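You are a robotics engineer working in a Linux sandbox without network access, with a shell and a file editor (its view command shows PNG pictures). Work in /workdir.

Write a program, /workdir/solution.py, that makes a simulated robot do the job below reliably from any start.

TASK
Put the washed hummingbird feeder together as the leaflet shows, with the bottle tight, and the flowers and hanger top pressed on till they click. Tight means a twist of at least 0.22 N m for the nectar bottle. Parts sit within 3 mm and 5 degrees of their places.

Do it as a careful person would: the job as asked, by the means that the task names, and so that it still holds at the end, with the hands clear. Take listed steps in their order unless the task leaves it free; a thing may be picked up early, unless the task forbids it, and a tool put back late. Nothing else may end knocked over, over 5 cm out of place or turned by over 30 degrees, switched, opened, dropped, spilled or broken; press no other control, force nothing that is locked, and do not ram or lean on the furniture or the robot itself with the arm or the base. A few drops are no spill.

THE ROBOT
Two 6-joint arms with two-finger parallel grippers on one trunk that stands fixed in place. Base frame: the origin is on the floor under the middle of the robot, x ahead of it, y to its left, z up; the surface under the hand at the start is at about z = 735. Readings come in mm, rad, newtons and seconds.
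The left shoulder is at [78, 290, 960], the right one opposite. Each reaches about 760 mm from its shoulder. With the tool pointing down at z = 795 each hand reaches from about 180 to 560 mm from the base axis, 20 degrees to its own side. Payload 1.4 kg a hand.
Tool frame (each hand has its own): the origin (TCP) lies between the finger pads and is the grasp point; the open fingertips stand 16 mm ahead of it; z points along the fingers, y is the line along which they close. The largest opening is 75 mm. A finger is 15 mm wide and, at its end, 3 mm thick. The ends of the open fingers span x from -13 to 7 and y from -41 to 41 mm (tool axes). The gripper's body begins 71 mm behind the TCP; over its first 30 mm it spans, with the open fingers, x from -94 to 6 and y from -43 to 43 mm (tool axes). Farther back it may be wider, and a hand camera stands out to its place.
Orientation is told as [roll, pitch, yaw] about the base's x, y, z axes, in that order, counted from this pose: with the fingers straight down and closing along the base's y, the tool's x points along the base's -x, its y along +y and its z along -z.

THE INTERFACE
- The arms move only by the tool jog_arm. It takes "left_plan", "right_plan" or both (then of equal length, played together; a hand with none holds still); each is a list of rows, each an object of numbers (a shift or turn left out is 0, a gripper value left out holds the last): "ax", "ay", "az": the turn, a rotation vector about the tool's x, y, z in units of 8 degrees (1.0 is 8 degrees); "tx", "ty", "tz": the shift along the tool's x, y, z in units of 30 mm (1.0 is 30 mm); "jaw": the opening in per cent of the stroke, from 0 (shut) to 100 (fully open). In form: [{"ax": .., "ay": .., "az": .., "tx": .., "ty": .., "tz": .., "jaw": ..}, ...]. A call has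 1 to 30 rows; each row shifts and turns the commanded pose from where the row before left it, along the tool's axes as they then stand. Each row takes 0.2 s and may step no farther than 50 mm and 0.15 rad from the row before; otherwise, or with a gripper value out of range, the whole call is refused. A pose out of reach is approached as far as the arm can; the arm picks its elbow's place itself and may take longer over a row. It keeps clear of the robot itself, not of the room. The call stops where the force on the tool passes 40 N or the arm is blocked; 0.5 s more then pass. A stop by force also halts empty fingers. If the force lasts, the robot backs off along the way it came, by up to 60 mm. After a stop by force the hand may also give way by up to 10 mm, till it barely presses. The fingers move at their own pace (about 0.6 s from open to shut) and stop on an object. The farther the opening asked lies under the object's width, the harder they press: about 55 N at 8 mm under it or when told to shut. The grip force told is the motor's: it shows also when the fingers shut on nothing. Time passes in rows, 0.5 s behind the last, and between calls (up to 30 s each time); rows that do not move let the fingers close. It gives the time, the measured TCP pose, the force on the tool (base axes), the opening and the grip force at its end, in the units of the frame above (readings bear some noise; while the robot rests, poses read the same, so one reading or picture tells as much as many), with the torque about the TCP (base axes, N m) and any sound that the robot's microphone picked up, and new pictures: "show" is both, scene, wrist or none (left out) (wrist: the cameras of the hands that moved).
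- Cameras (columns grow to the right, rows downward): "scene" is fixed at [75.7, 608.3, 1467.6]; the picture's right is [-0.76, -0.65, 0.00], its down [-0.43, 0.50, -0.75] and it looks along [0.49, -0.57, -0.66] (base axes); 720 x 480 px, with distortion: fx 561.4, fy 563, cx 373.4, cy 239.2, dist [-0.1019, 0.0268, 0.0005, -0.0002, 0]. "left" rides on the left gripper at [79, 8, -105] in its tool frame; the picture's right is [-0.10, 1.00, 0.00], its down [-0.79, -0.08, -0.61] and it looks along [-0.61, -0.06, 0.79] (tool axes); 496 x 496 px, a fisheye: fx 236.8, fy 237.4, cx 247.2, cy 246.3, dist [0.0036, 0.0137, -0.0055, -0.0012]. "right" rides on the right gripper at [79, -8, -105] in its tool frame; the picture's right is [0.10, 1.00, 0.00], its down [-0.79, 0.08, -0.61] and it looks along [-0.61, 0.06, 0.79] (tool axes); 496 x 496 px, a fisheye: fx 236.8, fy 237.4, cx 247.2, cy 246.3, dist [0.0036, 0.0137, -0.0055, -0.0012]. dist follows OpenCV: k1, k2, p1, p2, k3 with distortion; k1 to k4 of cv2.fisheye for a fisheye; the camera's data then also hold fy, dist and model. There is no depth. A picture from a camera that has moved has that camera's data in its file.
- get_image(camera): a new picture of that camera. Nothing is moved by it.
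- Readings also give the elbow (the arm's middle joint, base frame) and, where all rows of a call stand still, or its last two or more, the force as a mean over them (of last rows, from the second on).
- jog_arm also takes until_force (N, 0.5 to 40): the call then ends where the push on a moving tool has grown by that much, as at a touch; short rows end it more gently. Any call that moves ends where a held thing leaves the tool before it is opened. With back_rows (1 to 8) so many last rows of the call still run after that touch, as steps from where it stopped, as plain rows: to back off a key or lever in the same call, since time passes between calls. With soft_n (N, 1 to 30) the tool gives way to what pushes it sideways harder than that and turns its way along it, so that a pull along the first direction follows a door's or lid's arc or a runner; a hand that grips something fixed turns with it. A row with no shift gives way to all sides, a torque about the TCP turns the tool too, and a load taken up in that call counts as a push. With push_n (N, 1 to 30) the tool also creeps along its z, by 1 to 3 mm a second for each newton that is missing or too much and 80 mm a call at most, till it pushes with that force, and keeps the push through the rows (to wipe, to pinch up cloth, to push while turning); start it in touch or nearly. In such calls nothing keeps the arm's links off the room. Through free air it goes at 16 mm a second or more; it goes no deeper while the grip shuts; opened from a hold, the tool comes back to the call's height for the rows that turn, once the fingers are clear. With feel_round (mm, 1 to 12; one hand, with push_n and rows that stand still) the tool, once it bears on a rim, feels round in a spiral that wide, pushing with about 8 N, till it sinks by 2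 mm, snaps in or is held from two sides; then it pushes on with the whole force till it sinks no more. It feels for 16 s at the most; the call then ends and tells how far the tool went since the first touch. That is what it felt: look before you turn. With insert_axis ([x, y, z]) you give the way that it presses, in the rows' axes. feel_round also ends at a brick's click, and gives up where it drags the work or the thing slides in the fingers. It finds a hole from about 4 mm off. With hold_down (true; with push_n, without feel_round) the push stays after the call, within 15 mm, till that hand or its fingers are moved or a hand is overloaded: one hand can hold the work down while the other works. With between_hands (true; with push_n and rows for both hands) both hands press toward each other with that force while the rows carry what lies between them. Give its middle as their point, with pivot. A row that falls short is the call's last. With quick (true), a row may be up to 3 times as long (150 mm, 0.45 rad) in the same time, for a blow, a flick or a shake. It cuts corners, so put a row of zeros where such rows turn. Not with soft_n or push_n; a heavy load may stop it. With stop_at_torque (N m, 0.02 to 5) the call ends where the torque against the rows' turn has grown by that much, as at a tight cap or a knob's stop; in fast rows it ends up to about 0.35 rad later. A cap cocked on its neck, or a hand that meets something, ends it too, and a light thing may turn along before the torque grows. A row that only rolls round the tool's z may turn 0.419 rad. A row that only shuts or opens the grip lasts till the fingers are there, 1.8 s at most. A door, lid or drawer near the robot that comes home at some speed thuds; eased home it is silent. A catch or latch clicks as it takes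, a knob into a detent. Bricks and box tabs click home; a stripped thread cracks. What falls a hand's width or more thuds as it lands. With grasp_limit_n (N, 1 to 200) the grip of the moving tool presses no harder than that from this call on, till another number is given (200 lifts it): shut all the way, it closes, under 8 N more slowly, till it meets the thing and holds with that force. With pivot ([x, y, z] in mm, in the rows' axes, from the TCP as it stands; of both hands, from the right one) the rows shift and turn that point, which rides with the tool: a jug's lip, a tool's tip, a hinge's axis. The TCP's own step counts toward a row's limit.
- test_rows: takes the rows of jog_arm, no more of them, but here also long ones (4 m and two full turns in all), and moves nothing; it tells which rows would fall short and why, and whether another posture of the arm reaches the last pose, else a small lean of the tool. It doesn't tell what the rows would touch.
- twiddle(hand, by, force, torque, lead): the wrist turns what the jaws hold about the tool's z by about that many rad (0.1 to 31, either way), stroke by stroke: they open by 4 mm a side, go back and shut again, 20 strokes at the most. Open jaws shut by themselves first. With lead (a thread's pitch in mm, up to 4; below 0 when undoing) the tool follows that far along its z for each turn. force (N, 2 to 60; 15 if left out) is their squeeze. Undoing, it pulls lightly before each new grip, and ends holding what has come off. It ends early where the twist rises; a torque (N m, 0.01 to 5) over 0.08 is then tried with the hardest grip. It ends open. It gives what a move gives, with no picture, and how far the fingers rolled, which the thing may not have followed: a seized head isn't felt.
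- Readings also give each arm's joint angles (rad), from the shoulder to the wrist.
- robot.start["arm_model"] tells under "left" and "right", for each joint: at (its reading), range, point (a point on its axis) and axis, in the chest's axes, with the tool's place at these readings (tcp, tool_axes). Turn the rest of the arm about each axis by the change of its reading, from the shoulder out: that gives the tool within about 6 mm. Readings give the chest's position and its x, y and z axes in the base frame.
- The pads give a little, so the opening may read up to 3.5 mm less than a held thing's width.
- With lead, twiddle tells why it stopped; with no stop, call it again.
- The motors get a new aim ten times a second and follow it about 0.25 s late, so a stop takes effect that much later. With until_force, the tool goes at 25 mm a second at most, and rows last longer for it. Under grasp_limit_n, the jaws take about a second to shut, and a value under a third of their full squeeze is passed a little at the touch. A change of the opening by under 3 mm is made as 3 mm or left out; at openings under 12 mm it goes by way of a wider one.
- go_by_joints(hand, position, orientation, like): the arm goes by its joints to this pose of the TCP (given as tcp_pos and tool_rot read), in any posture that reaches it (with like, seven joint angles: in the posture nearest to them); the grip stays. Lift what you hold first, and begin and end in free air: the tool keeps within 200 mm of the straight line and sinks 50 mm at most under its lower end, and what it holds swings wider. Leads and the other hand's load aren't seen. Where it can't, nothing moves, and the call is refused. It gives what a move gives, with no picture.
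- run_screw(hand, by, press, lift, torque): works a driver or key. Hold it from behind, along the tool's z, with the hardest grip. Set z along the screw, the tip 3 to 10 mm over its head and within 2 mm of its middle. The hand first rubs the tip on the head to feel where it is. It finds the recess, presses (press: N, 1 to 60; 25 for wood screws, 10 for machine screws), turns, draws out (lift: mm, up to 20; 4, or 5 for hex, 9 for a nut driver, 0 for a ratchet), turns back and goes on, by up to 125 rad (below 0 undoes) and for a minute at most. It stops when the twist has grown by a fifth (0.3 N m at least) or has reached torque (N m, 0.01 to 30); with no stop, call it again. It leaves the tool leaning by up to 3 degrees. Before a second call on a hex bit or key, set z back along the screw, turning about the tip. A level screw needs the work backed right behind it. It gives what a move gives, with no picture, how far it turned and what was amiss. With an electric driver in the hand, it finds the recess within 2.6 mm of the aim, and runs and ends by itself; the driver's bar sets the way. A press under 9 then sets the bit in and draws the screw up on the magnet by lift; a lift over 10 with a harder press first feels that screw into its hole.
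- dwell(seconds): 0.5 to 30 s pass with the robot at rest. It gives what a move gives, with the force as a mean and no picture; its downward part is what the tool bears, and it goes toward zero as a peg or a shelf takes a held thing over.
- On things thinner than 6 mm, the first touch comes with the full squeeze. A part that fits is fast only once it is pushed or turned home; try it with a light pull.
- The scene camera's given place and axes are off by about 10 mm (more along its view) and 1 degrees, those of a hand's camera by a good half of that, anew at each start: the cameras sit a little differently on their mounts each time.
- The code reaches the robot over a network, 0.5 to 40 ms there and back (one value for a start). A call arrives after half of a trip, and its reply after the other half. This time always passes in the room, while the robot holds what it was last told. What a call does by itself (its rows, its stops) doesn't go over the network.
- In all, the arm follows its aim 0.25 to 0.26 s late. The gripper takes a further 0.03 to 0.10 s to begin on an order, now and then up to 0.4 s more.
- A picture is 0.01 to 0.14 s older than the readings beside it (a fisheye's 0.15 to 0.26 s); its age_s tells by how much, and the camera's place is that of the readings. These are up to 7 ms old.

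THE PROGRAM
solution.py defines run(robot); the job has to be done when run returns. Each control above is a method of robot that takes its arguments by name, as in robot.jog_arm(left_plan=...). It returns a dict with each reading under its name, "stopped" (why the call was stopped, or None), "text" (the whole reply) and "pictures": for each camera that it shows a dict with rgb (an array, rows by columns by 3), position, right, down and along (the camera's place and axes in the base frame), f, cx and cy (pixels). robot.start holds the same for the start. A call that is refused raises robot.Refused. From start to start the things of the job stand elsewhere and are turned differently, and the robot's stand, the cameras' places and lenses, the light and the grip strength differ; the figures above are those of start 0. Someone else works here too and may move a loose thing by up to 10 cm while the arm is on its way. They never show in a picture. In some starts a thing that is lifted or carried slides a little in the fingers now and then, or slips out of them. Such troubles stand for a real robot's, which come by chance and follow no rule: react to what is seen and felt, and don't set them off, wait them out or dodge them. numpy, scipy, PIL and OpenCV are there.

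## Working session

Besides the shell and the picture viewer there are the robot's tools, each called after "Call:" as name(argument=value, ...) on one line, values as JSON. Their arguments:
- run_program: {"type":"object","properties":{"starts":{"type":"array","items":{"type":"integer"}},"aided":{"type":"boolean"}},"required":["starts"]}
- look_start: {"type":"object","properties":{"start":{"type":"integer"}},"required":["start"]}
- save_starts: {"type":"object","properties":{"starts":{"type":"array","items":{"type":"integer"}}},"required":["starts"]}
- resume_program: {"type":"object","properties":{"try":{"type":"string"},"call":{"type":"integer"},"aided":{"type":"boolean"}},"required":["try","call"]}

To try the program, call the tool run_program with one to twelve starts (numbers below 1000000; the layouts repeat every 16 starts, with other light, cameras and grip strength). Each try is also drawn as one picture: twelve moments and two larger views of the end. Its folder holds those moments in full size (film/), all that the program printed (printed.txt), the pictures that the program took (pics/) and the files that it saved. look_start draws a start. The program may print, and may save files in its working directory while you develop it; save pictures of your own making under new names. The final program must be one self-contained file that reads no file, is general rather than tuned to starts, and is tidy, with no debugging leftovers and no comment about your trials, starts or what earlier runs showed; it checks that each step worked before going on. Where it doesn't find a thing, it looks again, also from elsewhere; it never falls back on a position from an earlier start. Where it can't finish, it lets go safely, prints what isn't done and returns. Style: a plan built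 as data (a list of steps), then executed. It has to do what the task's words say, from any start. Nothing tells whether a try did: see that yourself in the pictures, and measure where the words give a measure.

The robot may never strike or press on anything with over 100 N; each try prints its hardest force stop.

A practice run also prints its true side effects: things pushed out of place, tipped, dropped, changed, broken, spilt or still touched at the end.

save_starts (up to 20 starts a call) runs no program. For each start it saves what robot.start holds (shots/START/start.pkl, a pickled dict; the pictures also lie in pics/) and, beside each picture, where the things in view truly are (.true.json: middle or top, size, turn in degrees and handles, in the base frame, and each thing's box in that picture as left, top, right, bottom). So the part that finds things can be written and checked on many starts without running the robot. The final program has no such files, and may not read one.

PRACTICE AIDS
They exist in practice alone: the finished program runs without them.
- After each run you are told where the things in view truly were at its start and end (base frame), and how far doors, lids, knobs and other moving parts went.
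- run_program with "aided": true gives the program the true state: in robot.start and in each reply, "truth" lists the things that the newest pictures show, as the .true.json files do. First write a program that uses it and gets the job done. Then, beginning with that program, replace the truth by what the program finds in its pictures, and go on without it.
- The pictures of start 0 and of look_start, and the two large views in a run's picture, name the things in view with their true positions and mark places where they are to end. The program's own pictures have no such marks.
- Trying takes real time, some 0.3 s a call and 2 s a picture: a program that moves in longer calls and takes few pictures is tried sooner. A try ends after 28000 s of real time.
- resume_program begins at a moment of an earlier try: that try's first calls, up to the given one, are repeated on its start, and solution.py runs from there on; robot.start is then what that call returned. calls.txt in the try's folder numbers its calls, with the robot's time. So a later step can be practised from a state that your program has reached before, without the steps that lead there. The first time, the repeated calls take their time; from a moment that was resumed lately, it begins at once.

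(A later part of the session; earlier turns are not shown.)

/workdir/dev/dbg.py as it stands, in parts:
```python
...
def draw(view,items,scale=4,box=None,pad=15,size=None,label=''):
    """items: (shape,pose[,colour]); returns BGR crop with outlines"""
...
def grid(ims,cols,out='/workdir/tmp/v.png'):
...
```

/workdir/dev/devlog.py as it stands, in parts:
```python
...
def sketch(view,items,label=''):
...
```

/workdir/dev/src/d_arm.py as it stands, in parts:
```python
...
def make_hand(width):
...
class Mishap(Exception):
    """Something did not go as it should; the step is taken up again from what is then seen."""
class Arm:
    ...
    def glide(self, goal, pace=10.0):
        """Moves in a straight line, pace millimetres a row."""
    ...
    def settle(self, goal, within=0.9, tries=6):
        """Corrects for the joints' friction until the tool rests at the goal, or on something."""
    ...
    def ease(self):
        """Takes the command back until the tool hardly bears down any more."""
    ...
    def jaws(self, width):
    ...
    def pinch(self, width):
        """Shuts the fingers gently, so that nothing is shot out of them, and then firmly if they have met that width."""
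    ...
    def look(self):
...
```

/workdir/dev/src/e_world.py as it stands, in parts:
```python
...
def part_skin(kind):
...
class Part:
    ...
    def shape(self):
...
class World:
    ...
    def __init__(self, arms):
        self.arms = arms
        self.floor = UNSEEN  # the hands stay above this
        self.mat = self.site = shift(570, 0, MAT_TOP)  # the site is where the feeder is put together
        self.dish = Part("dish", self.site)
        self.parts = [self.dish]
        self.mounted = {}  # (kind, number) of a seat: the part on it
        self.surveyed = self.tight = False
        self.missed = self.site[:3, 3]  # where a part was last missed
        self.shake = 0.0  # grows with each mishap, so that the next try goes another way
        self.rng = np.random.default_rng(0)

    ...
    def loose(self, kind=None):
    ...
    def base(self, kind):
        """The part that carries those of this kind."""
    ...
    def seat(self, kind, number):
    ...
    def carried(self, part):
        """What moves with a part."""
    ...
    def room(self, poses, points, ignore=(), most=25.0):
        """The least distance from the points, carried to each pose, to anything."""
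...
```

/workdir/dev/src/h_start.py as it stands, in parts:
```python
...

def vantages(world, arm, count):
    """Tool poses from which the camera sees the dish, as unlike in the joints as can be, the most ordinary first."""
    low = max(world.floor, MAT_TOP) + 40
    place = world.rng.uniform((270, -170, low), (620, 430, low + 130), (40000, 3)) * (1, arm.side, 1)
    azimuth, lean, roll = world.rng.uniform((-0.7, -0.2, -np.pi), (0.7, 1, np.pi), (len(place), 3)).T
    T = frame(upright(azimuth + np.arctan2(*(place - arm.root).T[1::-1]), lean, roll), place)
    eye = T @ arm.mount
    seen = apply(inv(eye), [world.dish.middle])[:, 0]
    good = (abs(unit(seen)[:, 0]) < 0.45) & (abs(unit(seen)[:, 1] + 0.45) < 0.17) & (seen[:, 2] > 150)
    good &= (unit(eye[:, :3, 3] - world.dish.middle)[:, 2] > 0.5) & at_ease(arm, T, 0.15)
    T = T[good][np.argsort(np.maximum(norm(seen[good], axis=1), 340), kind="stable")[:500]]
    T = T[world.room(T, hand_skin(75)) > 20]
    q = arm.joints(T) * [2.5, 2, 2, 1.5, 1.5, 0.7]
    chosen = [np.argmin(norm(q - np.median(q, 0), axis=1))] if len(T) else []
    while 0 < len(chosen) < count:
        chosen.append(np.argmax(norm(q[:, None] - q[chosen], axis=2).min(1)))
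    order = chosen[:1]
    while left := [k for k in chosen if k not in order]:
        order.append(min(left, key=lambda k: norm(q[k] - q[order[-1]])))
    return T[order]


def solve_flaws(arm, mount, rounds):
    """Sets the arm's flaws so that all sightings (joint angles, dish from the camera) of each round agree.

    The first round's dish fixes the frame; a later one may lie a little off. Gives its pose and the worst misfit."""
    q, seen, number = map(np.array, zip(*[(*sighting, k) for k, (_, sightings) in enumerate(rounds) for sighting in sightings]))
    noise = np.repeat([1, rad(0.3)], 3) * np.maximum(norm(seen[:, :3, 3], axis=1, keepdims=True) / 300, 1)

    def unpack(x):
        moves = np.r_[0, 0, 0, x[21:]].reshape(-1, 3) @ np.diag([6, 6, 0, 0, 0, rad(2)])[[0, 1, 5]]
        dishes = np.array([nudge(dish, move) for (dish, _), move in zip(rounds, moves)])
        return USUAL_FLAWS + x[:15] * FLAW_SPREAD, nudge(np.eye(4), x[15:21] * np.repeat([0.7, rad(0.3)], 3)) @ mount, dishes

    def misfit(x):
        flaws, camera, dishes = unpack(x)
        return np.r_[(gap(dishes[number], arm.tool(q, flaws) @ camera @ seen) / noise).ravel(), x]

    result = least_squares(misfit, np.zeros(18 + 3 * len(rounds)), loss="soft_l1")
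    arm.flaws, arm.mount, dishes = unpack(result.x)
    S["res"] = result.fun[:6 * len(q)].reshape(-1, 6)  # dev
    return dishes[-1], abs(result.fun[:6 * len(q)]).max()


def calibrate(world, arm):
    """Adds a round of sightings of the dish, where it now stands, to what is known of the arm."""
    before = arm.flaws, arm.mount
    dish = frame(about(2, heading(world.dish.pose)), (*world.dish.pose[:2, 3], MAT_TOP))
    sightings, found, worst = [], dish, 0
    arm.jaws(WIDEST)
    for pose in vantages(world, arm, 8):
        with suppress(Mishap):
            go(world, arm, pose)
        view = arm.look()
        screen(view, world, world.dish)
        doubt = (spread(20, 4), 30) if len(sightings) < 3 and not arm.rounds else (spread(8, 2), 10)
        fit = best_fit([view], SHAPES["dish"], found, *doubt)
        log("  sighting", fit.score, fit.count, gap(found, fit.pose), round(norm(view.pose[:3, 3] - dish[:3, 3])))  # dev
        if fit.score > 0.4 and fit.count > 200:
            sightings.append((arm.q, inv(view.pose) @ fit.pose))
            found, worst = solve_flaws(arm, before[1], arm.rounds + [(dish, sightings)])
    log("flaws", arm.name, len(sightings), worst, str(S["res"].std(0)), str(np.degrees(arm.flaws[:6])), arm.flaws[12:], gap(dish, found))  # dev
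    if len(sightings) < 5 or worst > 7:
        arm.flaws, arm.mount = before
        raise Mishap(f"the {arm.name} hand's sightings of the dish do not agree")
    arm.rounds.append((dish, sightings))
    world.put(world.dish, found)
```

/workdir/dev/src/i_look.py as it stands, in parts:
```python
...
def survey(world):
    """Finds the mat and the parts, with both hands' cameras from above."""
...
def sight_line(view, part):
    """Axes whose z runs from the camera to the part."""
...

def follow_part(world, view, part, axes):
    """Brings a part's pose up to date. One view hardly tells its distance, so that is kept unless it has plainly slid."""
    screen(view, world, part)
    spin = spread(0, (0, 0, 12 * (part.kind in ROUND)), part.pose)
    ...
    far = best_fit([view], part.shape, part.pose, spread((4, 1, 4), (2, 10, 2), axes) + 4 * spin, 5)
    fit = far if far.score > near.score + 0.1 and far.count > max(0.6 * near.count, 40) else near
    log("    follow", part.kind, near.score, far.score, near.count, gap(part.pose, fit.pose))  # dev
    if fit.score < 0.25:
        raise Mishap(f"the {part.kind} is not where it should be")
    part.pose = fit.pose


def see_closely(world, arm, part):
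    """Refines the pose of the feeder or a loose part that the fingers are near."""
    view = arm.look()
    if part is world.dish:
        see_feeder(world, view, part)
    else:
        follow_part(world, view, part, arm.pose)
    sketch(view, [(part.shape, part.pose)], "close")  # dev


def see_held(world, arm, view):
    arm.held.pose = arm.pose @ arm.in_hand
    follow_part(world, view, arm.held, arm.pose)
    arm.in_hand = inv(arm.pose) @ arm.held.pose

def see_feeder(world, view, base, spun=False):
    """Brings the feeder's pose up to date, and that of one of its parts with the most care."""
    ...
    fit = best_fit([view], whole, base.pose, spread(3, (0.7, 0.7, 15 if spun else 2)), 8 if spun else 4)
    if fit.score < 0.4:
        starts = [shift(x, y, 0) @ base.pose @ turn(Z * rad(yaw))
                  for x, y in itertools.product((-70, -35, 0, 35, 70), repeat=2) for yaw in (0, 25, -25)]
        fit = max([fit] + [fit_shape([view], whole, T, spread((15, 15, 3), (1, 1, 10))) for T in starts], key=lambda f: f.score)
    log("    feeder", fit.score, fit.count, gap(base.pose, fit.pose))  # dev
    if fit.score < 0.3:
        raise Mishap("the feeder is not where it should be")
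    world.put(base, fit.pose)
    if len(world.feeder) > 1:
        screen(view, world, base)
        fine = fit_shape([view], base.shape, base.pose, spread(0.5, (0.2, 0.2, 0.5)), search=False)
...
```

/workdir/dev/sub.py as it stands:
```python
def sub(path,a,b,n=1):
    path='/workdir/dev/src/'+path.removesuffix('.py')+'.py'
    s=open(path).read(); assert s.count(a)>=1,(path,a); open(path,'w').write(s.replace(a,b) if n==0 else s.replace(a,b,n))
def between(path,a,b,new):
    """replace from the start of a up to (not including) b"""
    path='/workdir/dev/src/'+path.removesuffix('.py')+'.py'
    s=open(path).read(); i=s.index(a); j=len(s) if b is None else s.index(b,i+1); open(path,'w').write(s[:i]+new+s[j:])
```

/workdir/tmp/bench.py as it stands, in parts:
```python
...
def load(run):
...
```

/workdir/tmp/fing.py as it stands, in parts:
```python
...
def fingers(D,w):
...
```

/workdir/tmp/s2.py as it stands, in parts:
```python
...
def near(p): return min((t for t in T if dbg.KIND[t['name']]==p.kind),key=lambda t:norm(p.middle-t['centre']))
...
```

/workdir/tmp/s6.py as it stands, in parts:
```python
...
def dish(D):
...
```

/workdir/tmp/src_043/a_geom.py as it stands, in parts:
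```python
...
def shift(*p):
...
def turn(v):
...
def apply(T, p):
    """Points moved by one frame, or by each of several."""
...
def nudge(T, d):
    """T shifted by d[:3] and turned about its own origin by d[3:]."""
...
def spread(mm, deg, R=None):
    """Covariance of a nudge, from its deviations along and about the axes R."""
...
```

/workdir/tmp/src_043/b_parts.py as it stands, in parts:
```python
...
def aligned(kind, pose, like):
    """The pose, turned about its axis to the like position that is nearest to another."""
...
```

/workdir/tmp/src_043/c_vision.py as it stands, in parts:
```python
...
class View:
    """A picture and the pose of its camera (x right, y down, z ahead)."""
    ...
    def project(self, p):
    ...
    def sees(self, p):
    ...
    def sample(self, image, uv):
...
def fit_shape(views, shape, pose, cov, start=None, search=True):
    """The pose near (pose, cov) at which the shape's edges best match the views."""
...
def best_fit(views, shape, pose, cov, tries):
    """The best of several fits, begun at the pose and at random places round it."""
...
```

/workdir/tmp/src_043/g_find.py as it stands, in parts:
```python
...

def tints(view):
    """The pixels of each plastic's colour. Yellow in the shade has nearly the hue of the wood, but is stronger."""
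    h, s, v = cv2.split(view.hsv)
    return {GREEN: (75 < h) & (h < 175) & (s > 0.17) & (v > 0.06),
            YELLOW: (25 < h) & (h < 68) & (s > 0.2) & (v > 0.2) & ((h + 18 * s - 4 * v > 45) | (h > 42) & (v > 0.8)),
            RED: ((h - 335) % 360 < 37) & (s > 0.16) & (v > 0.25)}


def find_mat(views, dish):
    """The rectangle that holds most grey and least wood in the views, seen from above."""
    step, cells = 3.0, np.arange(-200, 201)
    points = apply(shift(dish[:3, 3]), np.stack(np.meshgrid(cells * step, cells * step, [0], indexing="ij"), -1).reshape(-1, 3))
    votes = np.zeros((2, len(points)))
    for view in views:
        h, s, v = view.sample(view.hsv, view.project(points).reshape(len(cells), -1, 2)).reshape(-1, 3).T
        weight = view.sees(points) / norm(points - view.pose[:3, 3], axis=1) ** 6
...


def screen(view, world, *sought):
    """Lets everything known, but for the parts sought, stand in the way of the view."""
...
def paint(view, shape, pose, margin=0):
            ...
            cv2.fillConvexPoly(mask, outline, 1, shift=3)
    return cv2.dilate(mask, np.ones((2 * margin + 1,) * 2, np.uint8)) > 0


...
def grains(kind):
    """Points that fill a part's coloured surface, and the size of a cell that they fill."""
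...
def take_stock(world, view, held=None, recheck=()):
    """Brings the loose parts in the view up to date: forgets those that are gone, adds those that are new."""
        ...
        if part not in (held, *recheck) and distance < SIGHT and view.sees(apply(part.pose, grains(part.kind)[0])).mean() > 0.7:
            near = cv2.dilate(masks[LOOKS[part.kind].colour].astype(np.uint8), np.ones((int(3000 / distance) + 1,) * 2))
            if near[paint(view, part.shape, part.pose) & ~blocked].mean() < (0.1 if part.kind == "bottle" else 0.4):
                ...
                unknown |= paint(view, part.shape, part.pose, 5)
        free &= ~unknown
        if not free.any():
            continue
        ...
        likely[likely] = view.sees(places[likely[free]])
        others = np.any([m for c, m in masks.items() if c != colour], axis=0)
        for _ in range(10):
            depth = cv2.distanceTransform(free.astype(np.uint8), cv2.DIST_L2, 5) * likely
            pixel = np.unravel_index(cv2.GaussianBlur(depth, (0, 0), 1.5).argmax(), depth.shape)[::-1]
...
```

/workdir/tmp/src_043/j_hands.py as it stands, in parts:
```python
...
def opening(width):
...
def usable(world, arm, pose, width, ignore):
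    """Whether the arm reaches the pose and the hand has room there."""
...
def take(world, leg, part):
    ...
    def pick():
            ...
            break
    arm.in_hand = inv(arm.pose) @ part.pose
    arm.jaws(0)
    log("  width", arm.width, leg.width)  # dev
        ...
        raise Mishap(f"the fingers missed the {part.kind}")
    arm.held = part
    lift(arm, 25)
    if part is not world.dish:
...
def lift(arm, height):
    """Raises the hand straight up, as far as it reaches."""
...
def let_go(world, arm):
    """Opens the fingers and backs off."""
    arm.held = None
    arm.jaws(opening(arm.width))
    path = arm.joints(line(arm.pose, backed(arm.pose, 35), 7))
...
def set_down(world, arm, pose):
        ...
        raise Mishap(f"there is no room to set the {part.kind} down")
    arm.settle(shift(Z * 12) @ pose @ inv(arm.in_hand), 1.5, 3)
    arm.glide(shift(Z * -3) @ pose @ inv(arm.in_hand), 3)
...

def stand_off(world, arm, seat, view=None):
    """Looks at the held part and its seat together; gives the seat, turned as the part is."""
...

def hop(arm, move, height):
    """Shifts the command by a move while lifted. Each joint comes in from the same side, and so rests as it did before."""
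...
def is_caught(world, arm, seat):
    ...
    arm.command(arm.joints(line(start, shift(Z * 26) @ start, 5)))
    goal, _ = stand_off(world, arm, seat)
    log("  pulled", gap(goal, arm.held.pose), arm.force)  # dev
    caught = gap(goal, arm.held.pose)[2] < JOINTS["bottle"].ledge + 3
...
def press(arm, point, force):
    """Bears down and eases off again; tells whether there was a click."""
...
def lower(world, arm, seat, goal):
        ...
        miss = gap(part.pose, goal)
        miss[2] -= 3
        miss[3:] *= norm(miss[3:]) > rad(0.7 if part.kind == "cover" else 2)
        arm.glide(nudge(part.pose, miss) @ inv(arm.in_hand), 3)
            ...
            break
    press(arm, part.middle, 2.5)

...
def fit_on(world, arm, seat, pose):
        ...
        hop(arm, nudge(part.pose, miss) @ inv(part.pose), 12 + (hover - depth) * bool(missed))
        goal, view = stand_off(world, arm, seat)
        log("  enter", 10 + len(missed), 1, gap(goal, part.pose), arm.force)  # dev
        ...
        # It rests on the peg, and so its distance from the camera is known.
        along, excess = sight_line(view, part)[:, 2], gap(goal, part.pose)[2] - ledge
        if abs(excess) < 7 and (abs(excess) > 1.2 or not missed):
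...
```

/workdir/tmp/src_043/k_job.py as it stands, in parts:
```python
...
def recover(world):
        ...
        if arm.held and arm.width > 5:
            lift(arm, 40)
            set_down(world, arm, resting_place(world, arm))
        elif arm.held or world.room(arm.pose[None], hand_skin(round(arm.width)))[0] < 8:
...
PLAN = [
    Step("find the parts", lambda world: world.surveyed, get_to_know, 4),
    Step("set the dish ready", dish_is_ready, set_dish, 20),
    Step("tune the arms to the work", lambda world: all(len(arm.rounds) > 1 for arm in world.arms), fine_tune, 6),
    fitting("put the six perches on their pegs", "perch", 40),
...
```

```bash
cd /workdir; cat > tmp/ed1.py <<'EOF'
import sys; sys.path.insert(0,'/workdir/dev')
from sub import *
# ---- j_hands
between('j_hands','    arm.in_hand = inv(arm.pose) @ part.pose\n    arm.jaws(0)','    arm.held = part\n','''    if gap(pick(), arm.pose)[2] > 5:
        raise Mishap(f"the fingers do not get down to the {part.kind}")
    arm.ease()
    arm.in_hand = inv(arm.pose) @ part.pose
    if not arm.pinch(leg.width):
        raise Mishap(f"the fingers missed the {part.kind}")
''')
sub('j_hands','''    arm.held = None
    arm.jaws(opening(arm.width))''','''    arm.ease()
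    arm.held = None
    arm.jaws(opening(arm.width))''')
between('j_hands','    view = arm.look()\n    if part is world.dish:\n        world.put(part, arm.pose @ arm.in_hand)','    arm.settle(shift(Z * 12)','''    view = arm.look()
    world.put(part, arm.pose @ arm.in_hand)
    with suppress(Mishap):
        see_closely(world, arm, part, view)
    arm.in_hand = inv(arm.pose) @ part.pose
    take_stock(world, view, held=part)
    pose = aligned(part.kind, pose, part.pose)
    poses = [T for T in shift(np.outer((0, 3, 6, 10), Z)) @ pose if usable(world, arm, T @ inv(arm.in_hand), arm.width, carried)]
    if not poses or world.room(pose[None], part_skin(part.kind), carried)[0] < -1.5:
        raise Mishap(f"there is no room to set the {part.kind} down")
    pose = poses[0]
''')
sub('i_look','''def see_closely(world, arm, part):
    """Refines the pose of the feeder or a loose part that the fingers are near."""
    view = arm.look()
''','''def see_closely(world, arm, part, view):
    """Refines the pose of the feeder or a loose part that is at the fingers."""
''')
sub('j_hands','see_closely(world, arm, part)\n','see_closely(world, arm, part, arm.look())\n',0)
between('j_hands','def stand_off(','def hop(','''def stand_off(world, arm, seat, *borne):
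    """Looks at the held part and its seat together; gives the seat, turned as the part is.

    Where a Mishap is to be borne, what cannot be seen is taken to be where it was."""
    part, view = arm.held, arm.look()
    part.pose = arm.pose @ arm.in_hand
    with suppress(*borne):
        see_feeder(world, view, world.base(part.kind))
    with suppress(*borne):
        see_held(world, arm, view)
    sketch(view, [(part.shape, part.pose), (world.base(part.kind).shape, world.base(part.kind).pose, (0, 255, 255))], "fit")  # dev
    return aligned(part.kind, world.seat(*seat), part.pose)


''')
sub('j_hands','''    goal, _ = stand_off(world, arm, seat)
    log("  pulled"''','''    goal = stand_off(world, arm, seat, Mishap)
    log("  pulled"''')
between('j_hands','        miss[2] -= 3\n','    press(arm, part.middle, 2.5)','''        miss[:3] = *miss[:2].clip(-1.5, 1.5), miss[2] - 3
        miss[3:] *= rad(0.7 if part.kind == "cover" else 2) < norm(miss[3:]) < rad(6)
        arm.glide(nudge(part.pose, miss) @ inv(arm.in_hand), 3)
        goal = stand_off(world, arm, seat, Mishap)
        log("  lower", gap(goal, part.pose), arm.force)  # dev
        if gap(goal, part.pose)[2] < 2.5 or arm.force[2] > 4:
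            break
''')
sub('j_hands','''        goal, _ = stand_off(world, arm, seat)
        log("  enter", round_''','''        goal = stand_off(world, arm, seat)
        log("  enter", round_''')
sub('j_hands','goal, view = stand_off(world, arm, seat)','goal = stand_off(world, arm, seat, Mishap)',0)
sub('j_hands','along, excess = sight_line(view, part)[:, 2], gap(goal, part.pose)[2] - ledge','along, excess = part.middle - (arm.pose @ arm.mount)[:3, 3], gap(goal, part.pose)[2] - ledge')
# ---- i_look
between('i_look','    if fit.score < 0.4:\n        starts','    world.put(base, fit.pose)','''    if fit.score < 0.4:
        starts = [shift(x, y, 0) @ base.pose @ turn(Z * rad(yaw))
                  for x, y in itertools.product((-90, -45, 0, 45, 90), repeat=2) for yaw in (0, 25, -25)]
        moved = [fit_shape([view], whole, T, spread((18, 18, 3), (1, 1, 10))) for T in starts]
        fit = max([fit] + [f for f in moved if f.score > 0.42 and f.count > max(0.6 * fit.count, 200)], key=lambda f: f.score)
    log("    feeder", fit.score, fit.count, gap(base.pose, fit.pose))  # dev
    world.located = fit.score > 0.3
    if not world.located:
        raise Mishap("the feeder is not where it should be")
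''')
open('/workdir/dev/src/i_look.py','a').write('''

def find_feeder(world):
    """Looks for the feeder from above."""
    arm = world.arms[int(2.5 * world.shake) % 2]
    top = max(apply(part.pose, part.shape.corners)[:, 2].max() for part in world.feeder)
    for pose in vantages(world, arm, max(top, UNSEEN) + 40, 1):
        arm.jaws(WIDEST)
        go(world, arm, pose)
        see_feeder(world, arm.look(), world.dish)
''')
sub('e_world','self.surveyed = self.tight = False','self.surveyed = self.tight = False\n        self.located = True  # whether the feeder was there at the last look')
# ---- h_start
sub('h_start','''def vantages(world, arm, count):
    """Tool poses from which the camera sees the dish, as unlike in the joints as can be, the most ordinary first."""
    low = max(world.floor, MAT_TOP) + 40
''','''def vantages(world, arm, low, count):
    """Tool poses over a height from which the camera sees the dish, as unlike in the joints as can be, the most ordinary first."""
''')
sub('h_start',"Gives its pose and the worst misfit.","Gives its pose and which sightings fit.")
sub('h_start','return dishes[-1], abs(result.fun[:6 * len(q)]).max()','return dishes[-1], abs(result.fun[:6 * len(q)]).reshape(-1, 6).max(1) < 5')
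between('h_start','    sightings, found, worst = [], dish, 0',None,'''    sightings, found, fitting = [], dish, []
    arm.jaws(WIDEST)
    for pose in vantages(world, arm, max(world.floor, MAT_TOP) + 40, 8):
        with suppress(Mishap):
            go(world, arm, pose)
        view = arm.look()
        screen(view, world, world.dish)
        doubt = (spread(20, 4), 30) if len(sightings) < 3 and not arm.rounds else (spread(8, 2), 10)
        fit = best_fit([view], SHAPES["dish"], found, *doubt)
        log("  sighting", fit.score, fit.count, gap(found, fit.pose), round(norm(view.pose[:3, 3] - dish[:3, 3])))  # dev
        if arm.rounds and fit.count > 200 and (fit.score < 0.3 or norm(gap(found, fit.pose)[:3]) > 22):
            fitting = []
            break
        if fit.score > 0.4 and fit.count > 200:
            sightings.append((arm.q, inv(view.pose) @ fit.pose))
            found, fitting = solve_flaws(arm, before[1], arm.rounds + [(dish, sightings)])
    log("flaws", arm.name, len(sightings), fitting, str(S.get("res", np.zeros((1, 1))).std(0)), str(np.degrees(arm.flaws[:6])), arm.flaws[12:], gap(dish, found))  # dev
    sightings = list(itertools.compress(sightings[::-1], fitting[::-1]))
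    arm.flaws, arm.mount = before
    if len(sightings) < 5:
        world.located = False
        raise Mishap(f"the {arm.name} hand's sightings of the dish do not agree")
    arm.rounds.append((dish, sightings))
    world.put(world.dish, solve_flaws(arm, arm.mount, arm.rounds)[0])
''')
# ---- k_job
sub('k_job','''            lift(arm, 40)
            set_down''','''            if world.room((arm.pose @ arm.in_hand)[None], part_skin(arm.held.kind), world.carried(arm.held))[0] < 15:
                lift(arm, 40)
            set_down''')
sub('k_job','''        calibrate(world, arm)
    survey(world)''','''        calibrate(world, arm)
    stood = world.dish.pose
    find_feeder(world)
    if norm(gap(stood, world.dish.pose)[:3]) > 10:
        raise Mishap("the dish was moved meanwhile")
    world.dish.pose = stood
    survey(world)''')
sub('k_job','''    Step("set the dish ready"''','''    Step("know where the feeder stands", lambda world: world.located, find_feeder, 12),
    Step("set the dish ready"''')
sub('k_job','get_to_know, 4)','get_to_know, 5)')
sub('k_job','fine_tune, 6)','fine_tune, 8)')
EOF
python3 tmp/ed1.py; grep -n "seen flower\|gone" runs/043_start37/log.txt | head -40; grep -n "seen flower\|gone" runs/043_start47/log.txt | head -60
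```

```text
24:[61]   seen flower [ 376.6 -245.4  741.4] 2.65 0.37 was -inf
26:[61]   seen flower [ 406.8 -181.5  760.5] 0.56 0.09 was -inf
28:[61]   seen flower [ 480.3 -219.4  760.7] 2.17 0.02 was -inf
30:[61]   seen flower [ 545.8 -261.2  759.8] 0.47 0.25 was -inf
32:[61]   seen flower [ 483.6 -216.9  758.9] 1.92 0.19 was 0.02
34:[61]   seen flower [ 536.2 -106.2  755.3] 0.55 -0.12 was -inf
36:[61]   seen flower [ 610.4 -351.1  746.8] 0.30 0.10 was -inf
48:[61]   seen flower [ 537.5 -105.3  759.1] 0.99 0.32 was -0.12
50:[61]   seen flower [ 549.  -256.3  759.1] 0.71 0.10 was 0.25
66:[61]   seen flower [ 375.3 -244.1  746.4] 0.50 0.33 was 0.37
68:[61]   seen flower [ 412.9 -175.9  754.8] 2.90 0.20 was 0.09
70:[61]   seen flower [364.  -13.6 743.4] 93.57 -0.19 was 0.10
72:[61]   seen flower [ 539.4 -104.4  755.5] 0.00 -0.16 was 0.32
74:[61]   seen flower [ 481.  -211.7  761. ] 1.89 -0.05 was 0.19
76:[61]   seen flower [381.1   0.3 745.9] 55.09 0.14 was 0.10
78:[61]   seen flower [ 548.5 -256.7  757.6] 0.26 -0.14 was 0.25
88:[61]   seen flower [351.  287.  743.4] 102.31 -0.27 was 0.14
90:[61]   seen flower [368.9 294.1 746.3] 65.87 -0.04 was 0.14
110:[61]   seen flower [533.7 -98.1 761.1] 1.60 -0.08 was 0.32
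131:[61]   seen flower [364.9 297.9 715.9] 178.95 0.09 was 0.14
133:[61]   seen flower [367.2 -13.1 744.8] 65.60 -0.10 was 0.14
135:[61]   seen flower [375.5 297.2 736.8] 59.40 0.13 was 0.14
137:[61]   seen flower [380.6   0.2 742.3] 89.96 -0.01 was 0.14
146:[64]   seen flower [372.5 -13.5 731.4] 179.81 -0.05 was -inf
148:[64]   seen flower [353.6 274.4 747.4] 25.04 -0.13 was -0.05
150:[64]   seen flower [378.7   6.2 738.1] 65.17 0.12 was -0.05
167:[89]   seen flower [355.2 300.8 740.8] 0.03 -0.34 was 0.12
175:[94]   seen flower [356.2 287.5 747.3] 16.00 -0.28 was 0.12
184:[106]   seen flower [ 618.  -357.4  746.7] 65.01 -0.31 was 0.12
196:[126]   gone flower [375.6   4.4 738.4]
225:[174]   seen flower [ 534.7 -105.1  758.5] 1.29 0.44 was -inf
227:[174]   seen flower [ 614.1 -350.1  743.8] 0.92 0.13 was -inf
242:[204]   seen flower [ 559.6 -178.8  756.8] 0.55 0.49 was -inf
291:[244]   seen flower [353.9 293.8 738.7] 179.83 -0.01 was 0.13
293:[244]   seen flower [373.  297.1 738.3] 56.83 0.21 was 0.13
380:[331]   seen flower [371.1 298.1 740. ] 69.50 0.25 was -inf
485:[436]   gone flower [367.9 296.  740.4]
573:[512]   seen flower [ 408.9 -178.5  759.6] 0.48 0.43 was -inf
612:[541]   seen flower [ 560.4 -181.8  757.8] 0.11 0.45 was -inf
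614:[541]   seen flower [ 614.4 -352.3  743.1] 0.67 0.48 was -inf
24:[60]   seen flower [ 374.  -284.6  738. ] 179.69 0.33 was -inf
26:[60]   seen flower [ 413.3 -337.2  742.2] 0.76 0.30 was -inf
28:[60]   seen flower [ 529.7 -148.7  756.6] 1.80 0.13 was -inf
30:[60]   seen flower [ 579.4 -377.9  743.7] 179.47 0.17 was -inf
43:[60]   seen flower [470.3 -99.7 758.8] 0.95 0.48 was -inf
45:[60]   seen flower [ 532.6 -147.4  755.5] 2.40 0.41 was 0.13
58:[60]   seen flower [ 374.4 -285.9  742.6] 178.82 0.27 was 0.33
60:[60]   seen flower [ 417.2 -337.5  741.3] 0.91 0.21 was 0.30
62:[60]   seen flower [471.6 -98.6 757.8] 1.77 0.07 was 0.48
64:[60]   seen flower [ 534.8 -146.6  754.2] 0.12 0.02 was 0.41
77:[60]   seen flower [371.7 302.7 745.3] 88.68 -0.16 was -inf
79:[60]   seen flower [379.4 282.1 747.5] 53.72 0.01 was -0.16
101:[60]   seen flower [467.9 -92.2 762.8] 0.85 0.09 was 0.48
125:[64]   seen flower [469.3 -98.8 760.1] 3.90 0.33 was -inf
127:[64]   seen flower [ 738.5 -231.8  752.6] 0.23 -0.16 was 0.01
136:[85]   seen flower [321.1   1.6 748.5] 0.65 0.54 was -inf
317:[273]   seen flower [376.9 304.3 744.8] 79.46 0.02 was -inf
321:[273]   seen flower [394.2 287.  744.2] 84.92 0.14 was 0.02
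331:[276] MISHAP the flower is gone from its place
351:[298]   seen flower [296.9 -69.8 739.5] 88.16 0.24 was -inf
395:[342]   gone flower [296.  -68.5 743.7]
518:[463]   seen flower [ 530.9 -146.2  755.3] 1.70 0.50 was -inf
554:[492]   seen flower [321.7  -2.8 745.9] 2.74 0.57 was -inf
600:[530]   seen flower [ 369.2 -283.4  744.3] 179.07 0.54 was -inf
610:[552]   seen flower [358.3 309.2 746.8] 13.46 0.11 was -inf
612:[552] MISHAP the flower is gone from its place
616:[556]   seen flower [ 411.1 -337.6  744.6] 0.95 0.59 was -inf
660:[588] MISHAP the flower is gone from its place
664:[592]   seen flower [ 576.5 -376.5  742.5] 179.76 0.49 was -inf
677:[607] MISHAP the flower is gone from its place
680:[610]   seen flower [ 750.5 -247.6  745.1] 0.59 0.10 was -inf
685:[625]   seen flower [326.9 243.3 748.7] 27.14 -0.22 was -inf
716:[647]   seen flower [326.1 240.3 748.7] 67.12 0.49 was -inf
723:[650]   seen flower [325.6 240.7 748.8] 67.35 0.50 was -inf
763:[683]   seen flower [ 762.4 -243.5  740.6] 0.15 0.63 was -inf
781:[704]   seen flower [ 760.8 -243.5  752.8] 179.25 0.33 was -inf
786:[707]   seen flower [ 761.1 -241.1  739.8] 1.11 0.52 was -inf
805:[729]   seen flower [ 769.6 -233.8  739.6] 10.23 0.25 was -inf
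810:[732]   seen flower [ 760.7 -239.4  740.4] 0.29 0.57 was -inf
828:[752]   seen flower [ 761.5 -238.   741.1] 0.24 0.41 was -inf
834:[757]   seen flower [ 761.  -235.9  740.5] 0.43 0.48 was -inf
852:[778]   seen flower [ 765.8 -251.6  744.5] 65.41 0.37 was -inf
855:[778] MISHAP the flower is gone from its place
859:[781]   seen flower [ 765.5 -252.2  743.8] 65.71 0.49 was -inf
880:[805]   seen flower [ 774.7 -271.4  740.4] 179.24 0.47 was -inf
882:[805] MISHAP the flower is gone from its place
886:[808]   seen flower [ 775.  -269.5  739.5] 179.26 0.60 was -inf
907:[831]   seen flower [ 752.1 -339.4  740.7] 179.69 0.59 was -inf
912:[834]   seen flower [ 753.2 -340.5  740.7] 179.03 0.39 was -inf
930:[857]   seen flower [ 691.3 -362.8  742.3] 179.04 0.54 was -inf
936:[860]   seen flower [ 691.8 -360.6  741.3] 179.52 0.54 was -inf
949:[877]   seen flower [ 707.9 -361.7  741.6] 179.64 0.40 was -inf
954:[877] MISHAP the flower is gone from its place
958:[880]   seen flower [ 709.6 -362.1  741.3] 179.29 0.53 was -inf
972:[905]   seen flower [ 329.7 -243.5  746.5] 66.32 0.40 was -inf
976:[909]   seen flower [ 329.5 -244.   748.3] 66.76 0.41 was -inf
```

```bash
cd /workdir; sed -i 's/\bfitting\b/agree/g' dev/src/h_start.py; cat tmp/bench.py; cat tmp/b3.py | head -60; ls runs/043_start37/p00[4-6]*.pkl; cat > tmp/ph.py <<'EOF'
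import sys; sys.path[:0]=['/workdir/dev/src','/workdir/dev']
import pickle,dbg
from k_job import *
ims=[]
for a in sys.argv[1:]:
    run,c,x,y=a.split(':'); d=pickle.load(open(f'/workdir/runs/{run}/p{int(c):04d}.pkl','rb'))
    w=pickle.load(open(sorted(__import__('glob').glob(f'/workdir/runs/{run}/w*.pkl'))[-1],'rb'))
    white=[m.white for m in w.arms if m.name==d['arm']][0]
    v=View(d['picture'],d['pose'],white); uv=v.project(np.array([float(x),float(y),745])).astype(int)
    b=np.clip(np.r_[uv-45,uv+45],0,495); print(a,uv,white)
    im=v.rgb[b[1]:b[3],b[0]:b[2],::-1]; m=tints(v)
    mk=np.dstack([0*m[GREEN],m[GREEN]|m[YELLOW],m[YELLOW]|m[RED]]).astype(np.uint8)[b[1]:b[3],b[0]:b[2]]*255
    for i in (im,mk): ims.append(cv2.resize(np.ascontiguousarray(i),(360,360),interpolation=cv2.INTER_NEAREST))
dbg.grid(ims,4)
EOF
```

```text
"""Recognition bench on stored aided pictures."""
import sys; sys.path[:0]=['/workdir/dev/src','/workdir/dev']
from k_job import *
import pickle,dbg,glob,devlog,copy,time
devlog.S['quiet']=True
def runs(): return sorted(glob.glob('/workdir/runs/042_*')+glob.glob('/workdir/runs/041_*'))
def load(run):
    cps=sorted(glob.glob(run+'/w[0-9]*.pkl')); w=next(x for x in (pickle.load(open(f,'rb')) for f in cps) if x.surveyed)
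    first=int([l for l in open(run+'/log.txt') if 'flaws right' in l][0].split(']')[0][1:])
    off=None; known={}
    for f in sorted(glob.glob(run+'/p[0-9]*.pkl')):
        d=pickle.load(open(f,'rb')); c=int(f[-8:-4])
        if off is None:
            t=dbg.truepose([t for t in d['truth'] if t['name']=='nectar dish'][0]); off=aligned('dish',w.dish.pose,t)@inv(t)
        if c<=first: continue
        if '041' in run and c>first+70: break
        v=View(d['picture'],d['pose'],w.arms[d['arm']=='right'].white); v.screens.append((make_hand(round(d['width'])),d['hand'],1.0))
        T=[]
        for t in d['truth']:
            if t['name'] in dbg.KIND and t['name']!='nectar dish':
                p=Part(dbg.KIND[t['name']],off@dbg.truepose(t)); p.true_tilt=t['tilt']; T.append(p)
        yield c,w,v,T
import sys; sys.path.insert(0,'/workdir/tmp')
from bench import *
import g_find
real=g_find.identify; res=[]; rng=np.random.default_rng(0); S=devlog.S
kinds=sys.argv[3].split(',') if len(sys.argv)>3 else list(LOOKS)
for run in runs()[int(sys.argv[1])::2]:
    for c,w,v,T in load(run):
        eye=v.pose[:3,3]
        for p in T:
            d=norm(p.middle-eye); u=rng.random()
            odd=p.true_tilt>3 and p.kind!='bottle'
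            if d>SIGHT-15 or u>(1 if d<175 else 0.12+0.2*odd+0.2*(p.kind in('bottle','hanger'))) or p.kind not in kinds: continue
            w.parts=[w.dish]+T; screen(v,w,p); vis=v.sees(apply(p.pose,grains(p.kind)[0])).mean()
            if vis<0.5: continue
            uv=v.project(p.middle); r=p.shape.radius*237/d*1.3; cands=[]
            def wrapped(view,world,kind,mark,pixel,*a):
                if norm(uv-pixel)>r or LOOKS[kind].colour!=LOOKS[p.kind].colour: return None
                S['found']=None; q=real(view,world,kind,mark,pixel,*a); cands.extend([(kind,pixel,S['found'])] if S['found'] else []); return q
            g_find.identify=wrapped
            w.parts=[w.dish]+[o for o in T if o is not p and o.true_tilt in(0,180,90) and o.kind!='bottle']; keepers=list(w.parts); t0=time.time()
            w.forget=lambda part:None
            for o in T: o.merit=9
            take_stock(w,v); found=[q for q in w.parts if q not in keepers]
            q=min((q for q in found if q.kind==p.kind),key=lambda q:norm(q.middle-p.middle),default=None)
            hit=q is not None and norm(q.middle-p.middle)<0.9*p.shape.radius
            yaw=np.degrees(heading(inv(p.pose)@q.pose)) if hit and p.kind=='perch' and p.true_tilt==0 else 0
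            res.append(dict(run=run[-11:],c=c,kind=p.kind,d=d,vis=vis,tt=p.true_tilt,hit=hit,tilt=q.tilt if hit else -1,yaw=yaw,merit=q.merit if hit else -9,err=q.middle-p.middle if hit else None,raw=apply(q.seen,q.shape.middle)-p.middle if hit else None,at=p.middle,dt=time.time()-t0,cands=cands,pose=p.pose,edge=abs(w.off_mat(p.middle)),eye=eye))
            for o in found:
                if o is not q or not hit: res.append(dict(run=run[-11:],c=c,kind=o.kind,d=d,false=True,merit=o.merit,at=o.middle,tilt=o.tilt))
    print(run[-11:],len(res),flush=True)
pickle.dump(res,open(f'/workdir/tmp/b1_{sys.argv[2]}_{sys.argv[1]}.pkl','wb'))
runs/043_start37/p0041.pkl
runs/043_start37/p0044.pkl
runs/043_start37/p0046.pkl
runs/043_start37/p0048.pkl
runs/043_start37/p0050.pkl
runs/043_start37/p0052.pkl
runs/043_start37/p0055.pkl
runs/043_start37/p0057.pkl
runs/043_start37/p0059.pkl
runs/043_start37/p0061.pkl
runs/043_start37/p0064.pkl
```

```bash
cd /workdir; export OMP_NUM_THREADS=1 OPENBLAS_NUM_THREADS=1; python3 tmp/ph.py 043_start37:61:375:-3 043_start37:55:365:295 043_start37:64:375:-3 043_start47:273:380:295 043_start37:331:371:298 043_start37:46:376:-245
```

```text
043_start37:61:375:-3 [181 195] [172. 171. 163.]
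043_start37:55:365:295 [139 143] [172. 171. 163.]
043_start37:64:375:-3 [272 196] [172. 171. 163.]
043_start47:273:380:295 [245 213] [153. 156. 153.]
043_start37:331:371:298 [269 211] [172. 171. 163.]
043_start37:46:376:-245 [346 146] [196. 191. 185.]
```

View /workdir/tmp/v.png

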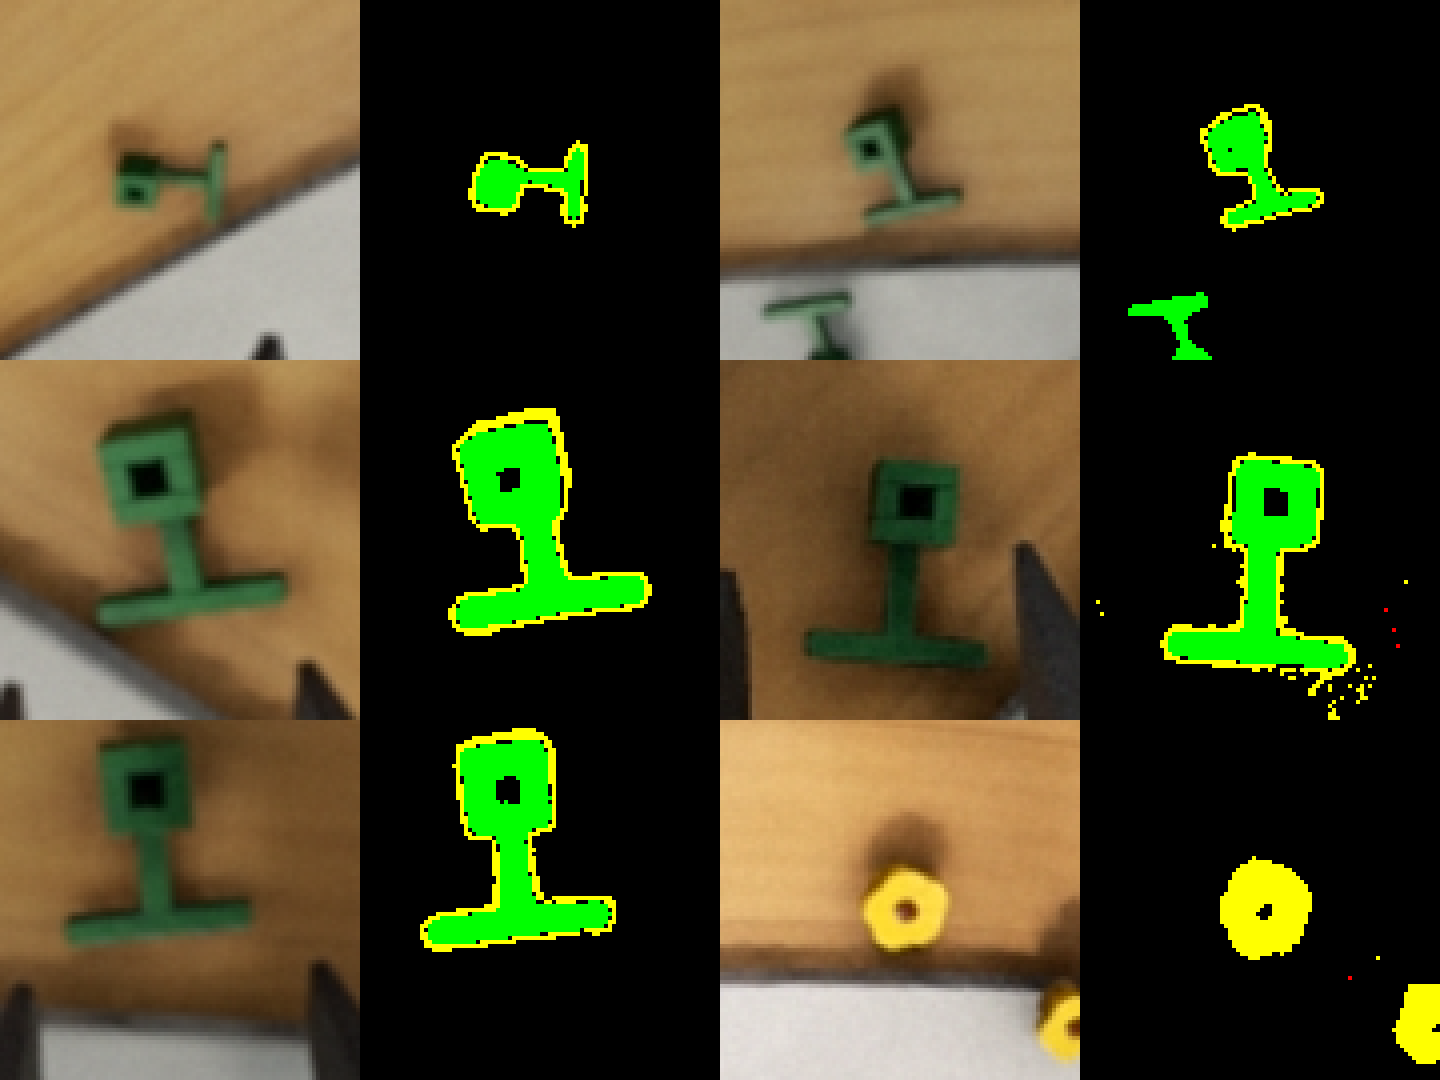

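```bash
cd /workdir; export OMP_NUM_THREADS=1 OPENBLAS_NUM_THREADS=1; cat > tmp/ed2.py <<'EOF'
import sys; sys.path.insert(0,'/workdir/dev')
from sub import *
between('g_find','def tints(view):','def find_mat','''def tints(view):
    """The pixels of each plastic's colour.

    Yellow in the shade has nearly the hue of the wood, but is stronger; green on wood has a yellow fringe."""
    h, s, v = cv2.split(view.hsv)
    green = (75 < h) & (h < 175) & (s > 0.17) & (v > 0.06)
    yellow = (25 < h) & (h < 68) & (s > 0.2) & (v > 0.2) & ((h + 18 * s - 4 * v > 45) | (h > 42) & (v > 0.8))
    return {GREEN: green, YELLOW: yellow & ~grown(green, 3), RED: ((h - 335) % 360 < 37) & (s > 0.16) & (v > 0.25)}


def grown(mask, by):
    return cv2.dilate(mask.astype(np.uint8), np.ones((2 * by + 1,) * 2, np.uint8)) > 0


''')
sub('g_find','    return cv2.dilate(mask, np.ones((2 * margin + 1,) * 2, np.uint8)) > 0','    return grown(mask, margin)')
sub('g_find','near = cv2.dilate(masks[LOOKS[part.kind].colour].astype(np.uint8), np.ones((int(3000 / distance) + 1,) * 2))','near = grown(masks[LOOKS[part.kind].colour], int(1500 / distance))')
sub('g_find','''        free &= ~unknown
        if not free.any():''','''        others = np.any([m for c, m in masks.items() if c != colour], axis=0)
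        free &= ~unknown & (mask | ~masks[GREEN])
        if not free.any():''')
sub('g_find','''        others = np.any([m for c, m in masks.items() if c != colour], axis=0)
        for _ in range(10):''','''        for _ in range(10):''')
sub('g_find','''        others = np.any([m for c, m in masks.items() if c != colour], axis=0)
        free &= ~unknown & (mask | ~masks[GREEN])''','''        free &= ~unknown & (mask | ~masks[GREEN])''')
sub('g_find','''        for _ in range(10):
            depth''','''        others = np.any([m for c, m in masks.items() if c != colour], axis=0)
        for _ in range(10):
            depth''')
sub('i_look','''    fit = far if far.score > near.score + 0.1 and far.count > max(0.6 * near.count, 40) else near
''','''    slid = far.score > near.score + 0.1 and far.count > max(0.6 * near.count, 40)
    log("    slid", tinted(view, part, far.pose), tinted(view, part, near.pose), gap(part.pose, far.pose)) if slid else 0  # dev
    fit = far if slid and tinted(view, part, far.pose) > tinted(view, part, near.pose) - 0.02 else near
''')
sub('i_look','def follow_part(','''def tinted(view, part, pose):
    """The share of a part, in this pose, over which the view shows its colour."""
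    p = apply(pose, grains(part.kind)[0])
    shown = view.sample(tints(view)[LOOKS[part.kind].colour].astype(np.float32), view.project(p)[None])[0]
    return shown @ view.sees(p) / max(view.sees(p).sum(), 1)


def follow_part(''')
EOF
python3 tmp/ed2.py; grep -n "follow" runs/043_start35/log.txt | tail -12; grep -n -B25 -m1 "MISHAP" runs/043_start35/log.txt | grep -v "guess\|fine" | cut -c1-170
```

```text
327:[310]     follow perch 0.39 0.41 113 [ 0.2  0.2 -0.  -0.7 -2.1 -0.5]
341:[327]     follow perch 0.53 0.53 211 [ 0.1 -0.3 -0.2  0.3 -0.3 -0.1]
344:[330]     follow perch 0.54 0.54 172 [-0.1 -0.2 -0.3  0.3 -0.4  0.3]
348:[335]     follow perch 0.72 0.72 171 [ 0.2  0.1 -0.  -0.   0.   0.4]
356:[354]     follow perch 0.66 0.66 179 [-0.1 -0.   0.   0.4  0.7  0.7]
359:[357]     follow perch 0.69 0.69 128 [ 0.2  0.2  0.  -0.6 -0.2 -0.6]
363:[362]     follow perch 0.68 0.68 128 [-0.   0.  -0.   0.1  0.1  0.1]
373:[378]     follow perch 0.58 0.60 175 [-0.6  0.1 -0.5 -0.2  0.1  0.8]
376:[381]     follow perch 0.60 0.63 101 [ 0.2  0.9  0.2  0.7  0.2 -1.5]
380:[386]     follow perch 0.59 0.61 101 [ 0.   0.  -0.   0.2  0.1  0.2]
388:[403]     follow perch 0.61 0.62 178 [ 0.   0.5 -0.   0.1  0.1  0.5]
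391:[406]     follow perch 0.62 0.66 122 [ 0.4  0.5  0.2  0.7  0.8 -0.5]
300-[283]     feeder 0.56 992 [2.1 2.1 1.3 1.1 0.7 0.2]
302-[283] ==== STEP put the six perches on their pegs t 592.20 cpu 150 wall 930
303-[283] leg perch [447.9 226.5 755.1] 2.74 left 1.24 0 [424.1 -65.1 772.6] 5.72 5.12
305-[287]   seen perch [448.5 229.  757.3] 0.89 0.33 was -inf
306-[287]   found [-0.7  1.2 -0.3 -0.1 -3.1 -0.4]
307-[287]   raw [0.6 1.3 2.7]
308-[296]     follow perch 0.55 0.57 176 [-0.2  0.9 -0.4 -0.4  0.3  0.1]
309-[296]   at [-0.5  0.7 -0.4 -0.5  0.5  0.1]
310-[297]   width 15.20 15.90
311-[299]     follow perch 0.56 0.56 124 [ 0.5 -0.3  0.   0.  -0.4  0.3]
312-[301]     feeder 0.58 680 [ 1.1 -4.4 -0.2 -1.1 -0.2 -0.7]
314-[301]     follow perch 0.75 0.75 124 [-0.   0.  -0.   0.3  0.   0.1]
315-[301]   enter 0 0 [-1.1  2.  37.5  1.   0.2  0.9] [ 0.2  0.6 -0.1]
316-[303]     feeder 0.52 607 [-0.  -0.3 -0.1 -0.   0.1 -0. ]
318-[303]     follow perch 0.70 0.69 124 [ 0.  -0.  -0.  -0.3 -0.2 -0.1]
319-[303]   enter 1 0 [ 0.7  0.2 22.2 -0.4  0.  -0.6] [0.5 0.6 0.7]
320-[305]     feeder 0.49 484 [ 0.4  0.4 -0.2  0.1  0.1 -0.4]
322-[305]     follow perch 0.51 0.66 99 [  2.2   1.2  -4.  -12.8  23.4   0.5]
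323-[305]   enter 10 1 [  2.5   1.9   0.1 -13.2  23.3   0.4] [-0.2  0.1  0. ]
324-[307]     feeder 0.14 546 [34.9 38.7  0.4  1.8 -1.3 14.8]
325:[307] MISHAP the feeder is not where it should be
```

```bash
cd /workdir; export OMP_NUM_THREADS=1 OPENBLAS_NUM_THREADS=1; cat > tmp/t1.py <<'EOF'
import sys; sys.path[:0]=['/workdir/dev/src','/workdir/dev']
import pickle,dbg,devlog
from k_job import *
run='/workdir/runs/043_start35'
w=pickle.load(open(run+'/w0283.pkl','rb'))
def vw(c):
    d=pickle.load(open(f'{run}/p{c:04d}.pkl','rb')); v=View(d['picture'],d['pose'],d['white']); v.screens.append((make_hand(round(d['width'])),d['hand'],1.0)); return v,d
part=min(w.loose('perch'),key=lambda p:norm(p.middle-(448,226,755)))
ims=[]
v,d=vw(287); arm=w.arms[0]
take_stock(w,v,recheck=[part])
v,d=vw(296); follow_part(w,v,part,d['hand']); ih=inv(d['hand'])@part.pose
for c in (299,301,303,305):
    v,d=vw(c); part.pose=d['hand']@ih
    if c>299: see_feeder(w,v,w.dish)
    follow_part(w,v,part,d['hand']); ih=inv(d['hand'])@part.pose
    print(c,tinted(v,part,part.pose))
    ims.append(dbg.draw(v,[(part.shape,part.pose)],size=(400,400)))
bad=nudge(part.pose,np.r_[2.2,1.2,-4,rad([-12.8,23.4,.5])]); print(tinted(v,part,bad)); ims.append(dbg.draw(v,[(part.shape,bad)],size=(400,400)))
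dbg.grid(ims,3)
EOF
python3 tmp/t1.py | grep -v guess
```

```text
[0]   seen perch [448.5 229.  757.3] 0.89 0.33 was 0.16
[0]     follow perch 0.52 0.57 176 [-0.2  0.8 -0.3 -0.8  0.5  0.2]
[0]     follow perch 0.54 0.56 107 [ 0.5 -0.2  0.1 -0.  -0.5  0.3]
299 0.65283203125
[0]     feeder 0.58 680 [ 1.1 -4.4 -0.2 -1.1 -0.2 -0.7]
[0]     fine 0.61 515 [ 0.1  0.   0.1 -0.1 -0.1  0.1]
[0]     follow perch 0.74 0.75 107 [-0.   0.   0.   0.1 -0.1  0.1]
301 0.8511034094769022
[0]     feeder 0.52 607 [-0.  -0.3 -0.1  0.   0.1 -0. ]
[0]     fine 0.55 470 [ 0.1  0.1  0.1  0.  -0.1  0.1]
[0]     follow perch 0.68 0.69 108 [ 0.   0.   0.  -0.1 -0.1  0. ]
303 0.8413218622622283
[0]     feeder 0.49 484 [ 0.4  0.4 -0.2  0.1  0.1 -0.4]
[0]     fine 0.49 426 [ 0.1  0.1 -0.  -0.  -0.1  0.1]
[0]     follow perch 0.59 0.67 84 [-0.2  0.2  0.  -0.6 -0.4  0.7]
305 0.8394767412173203
0.8261988518646409
```

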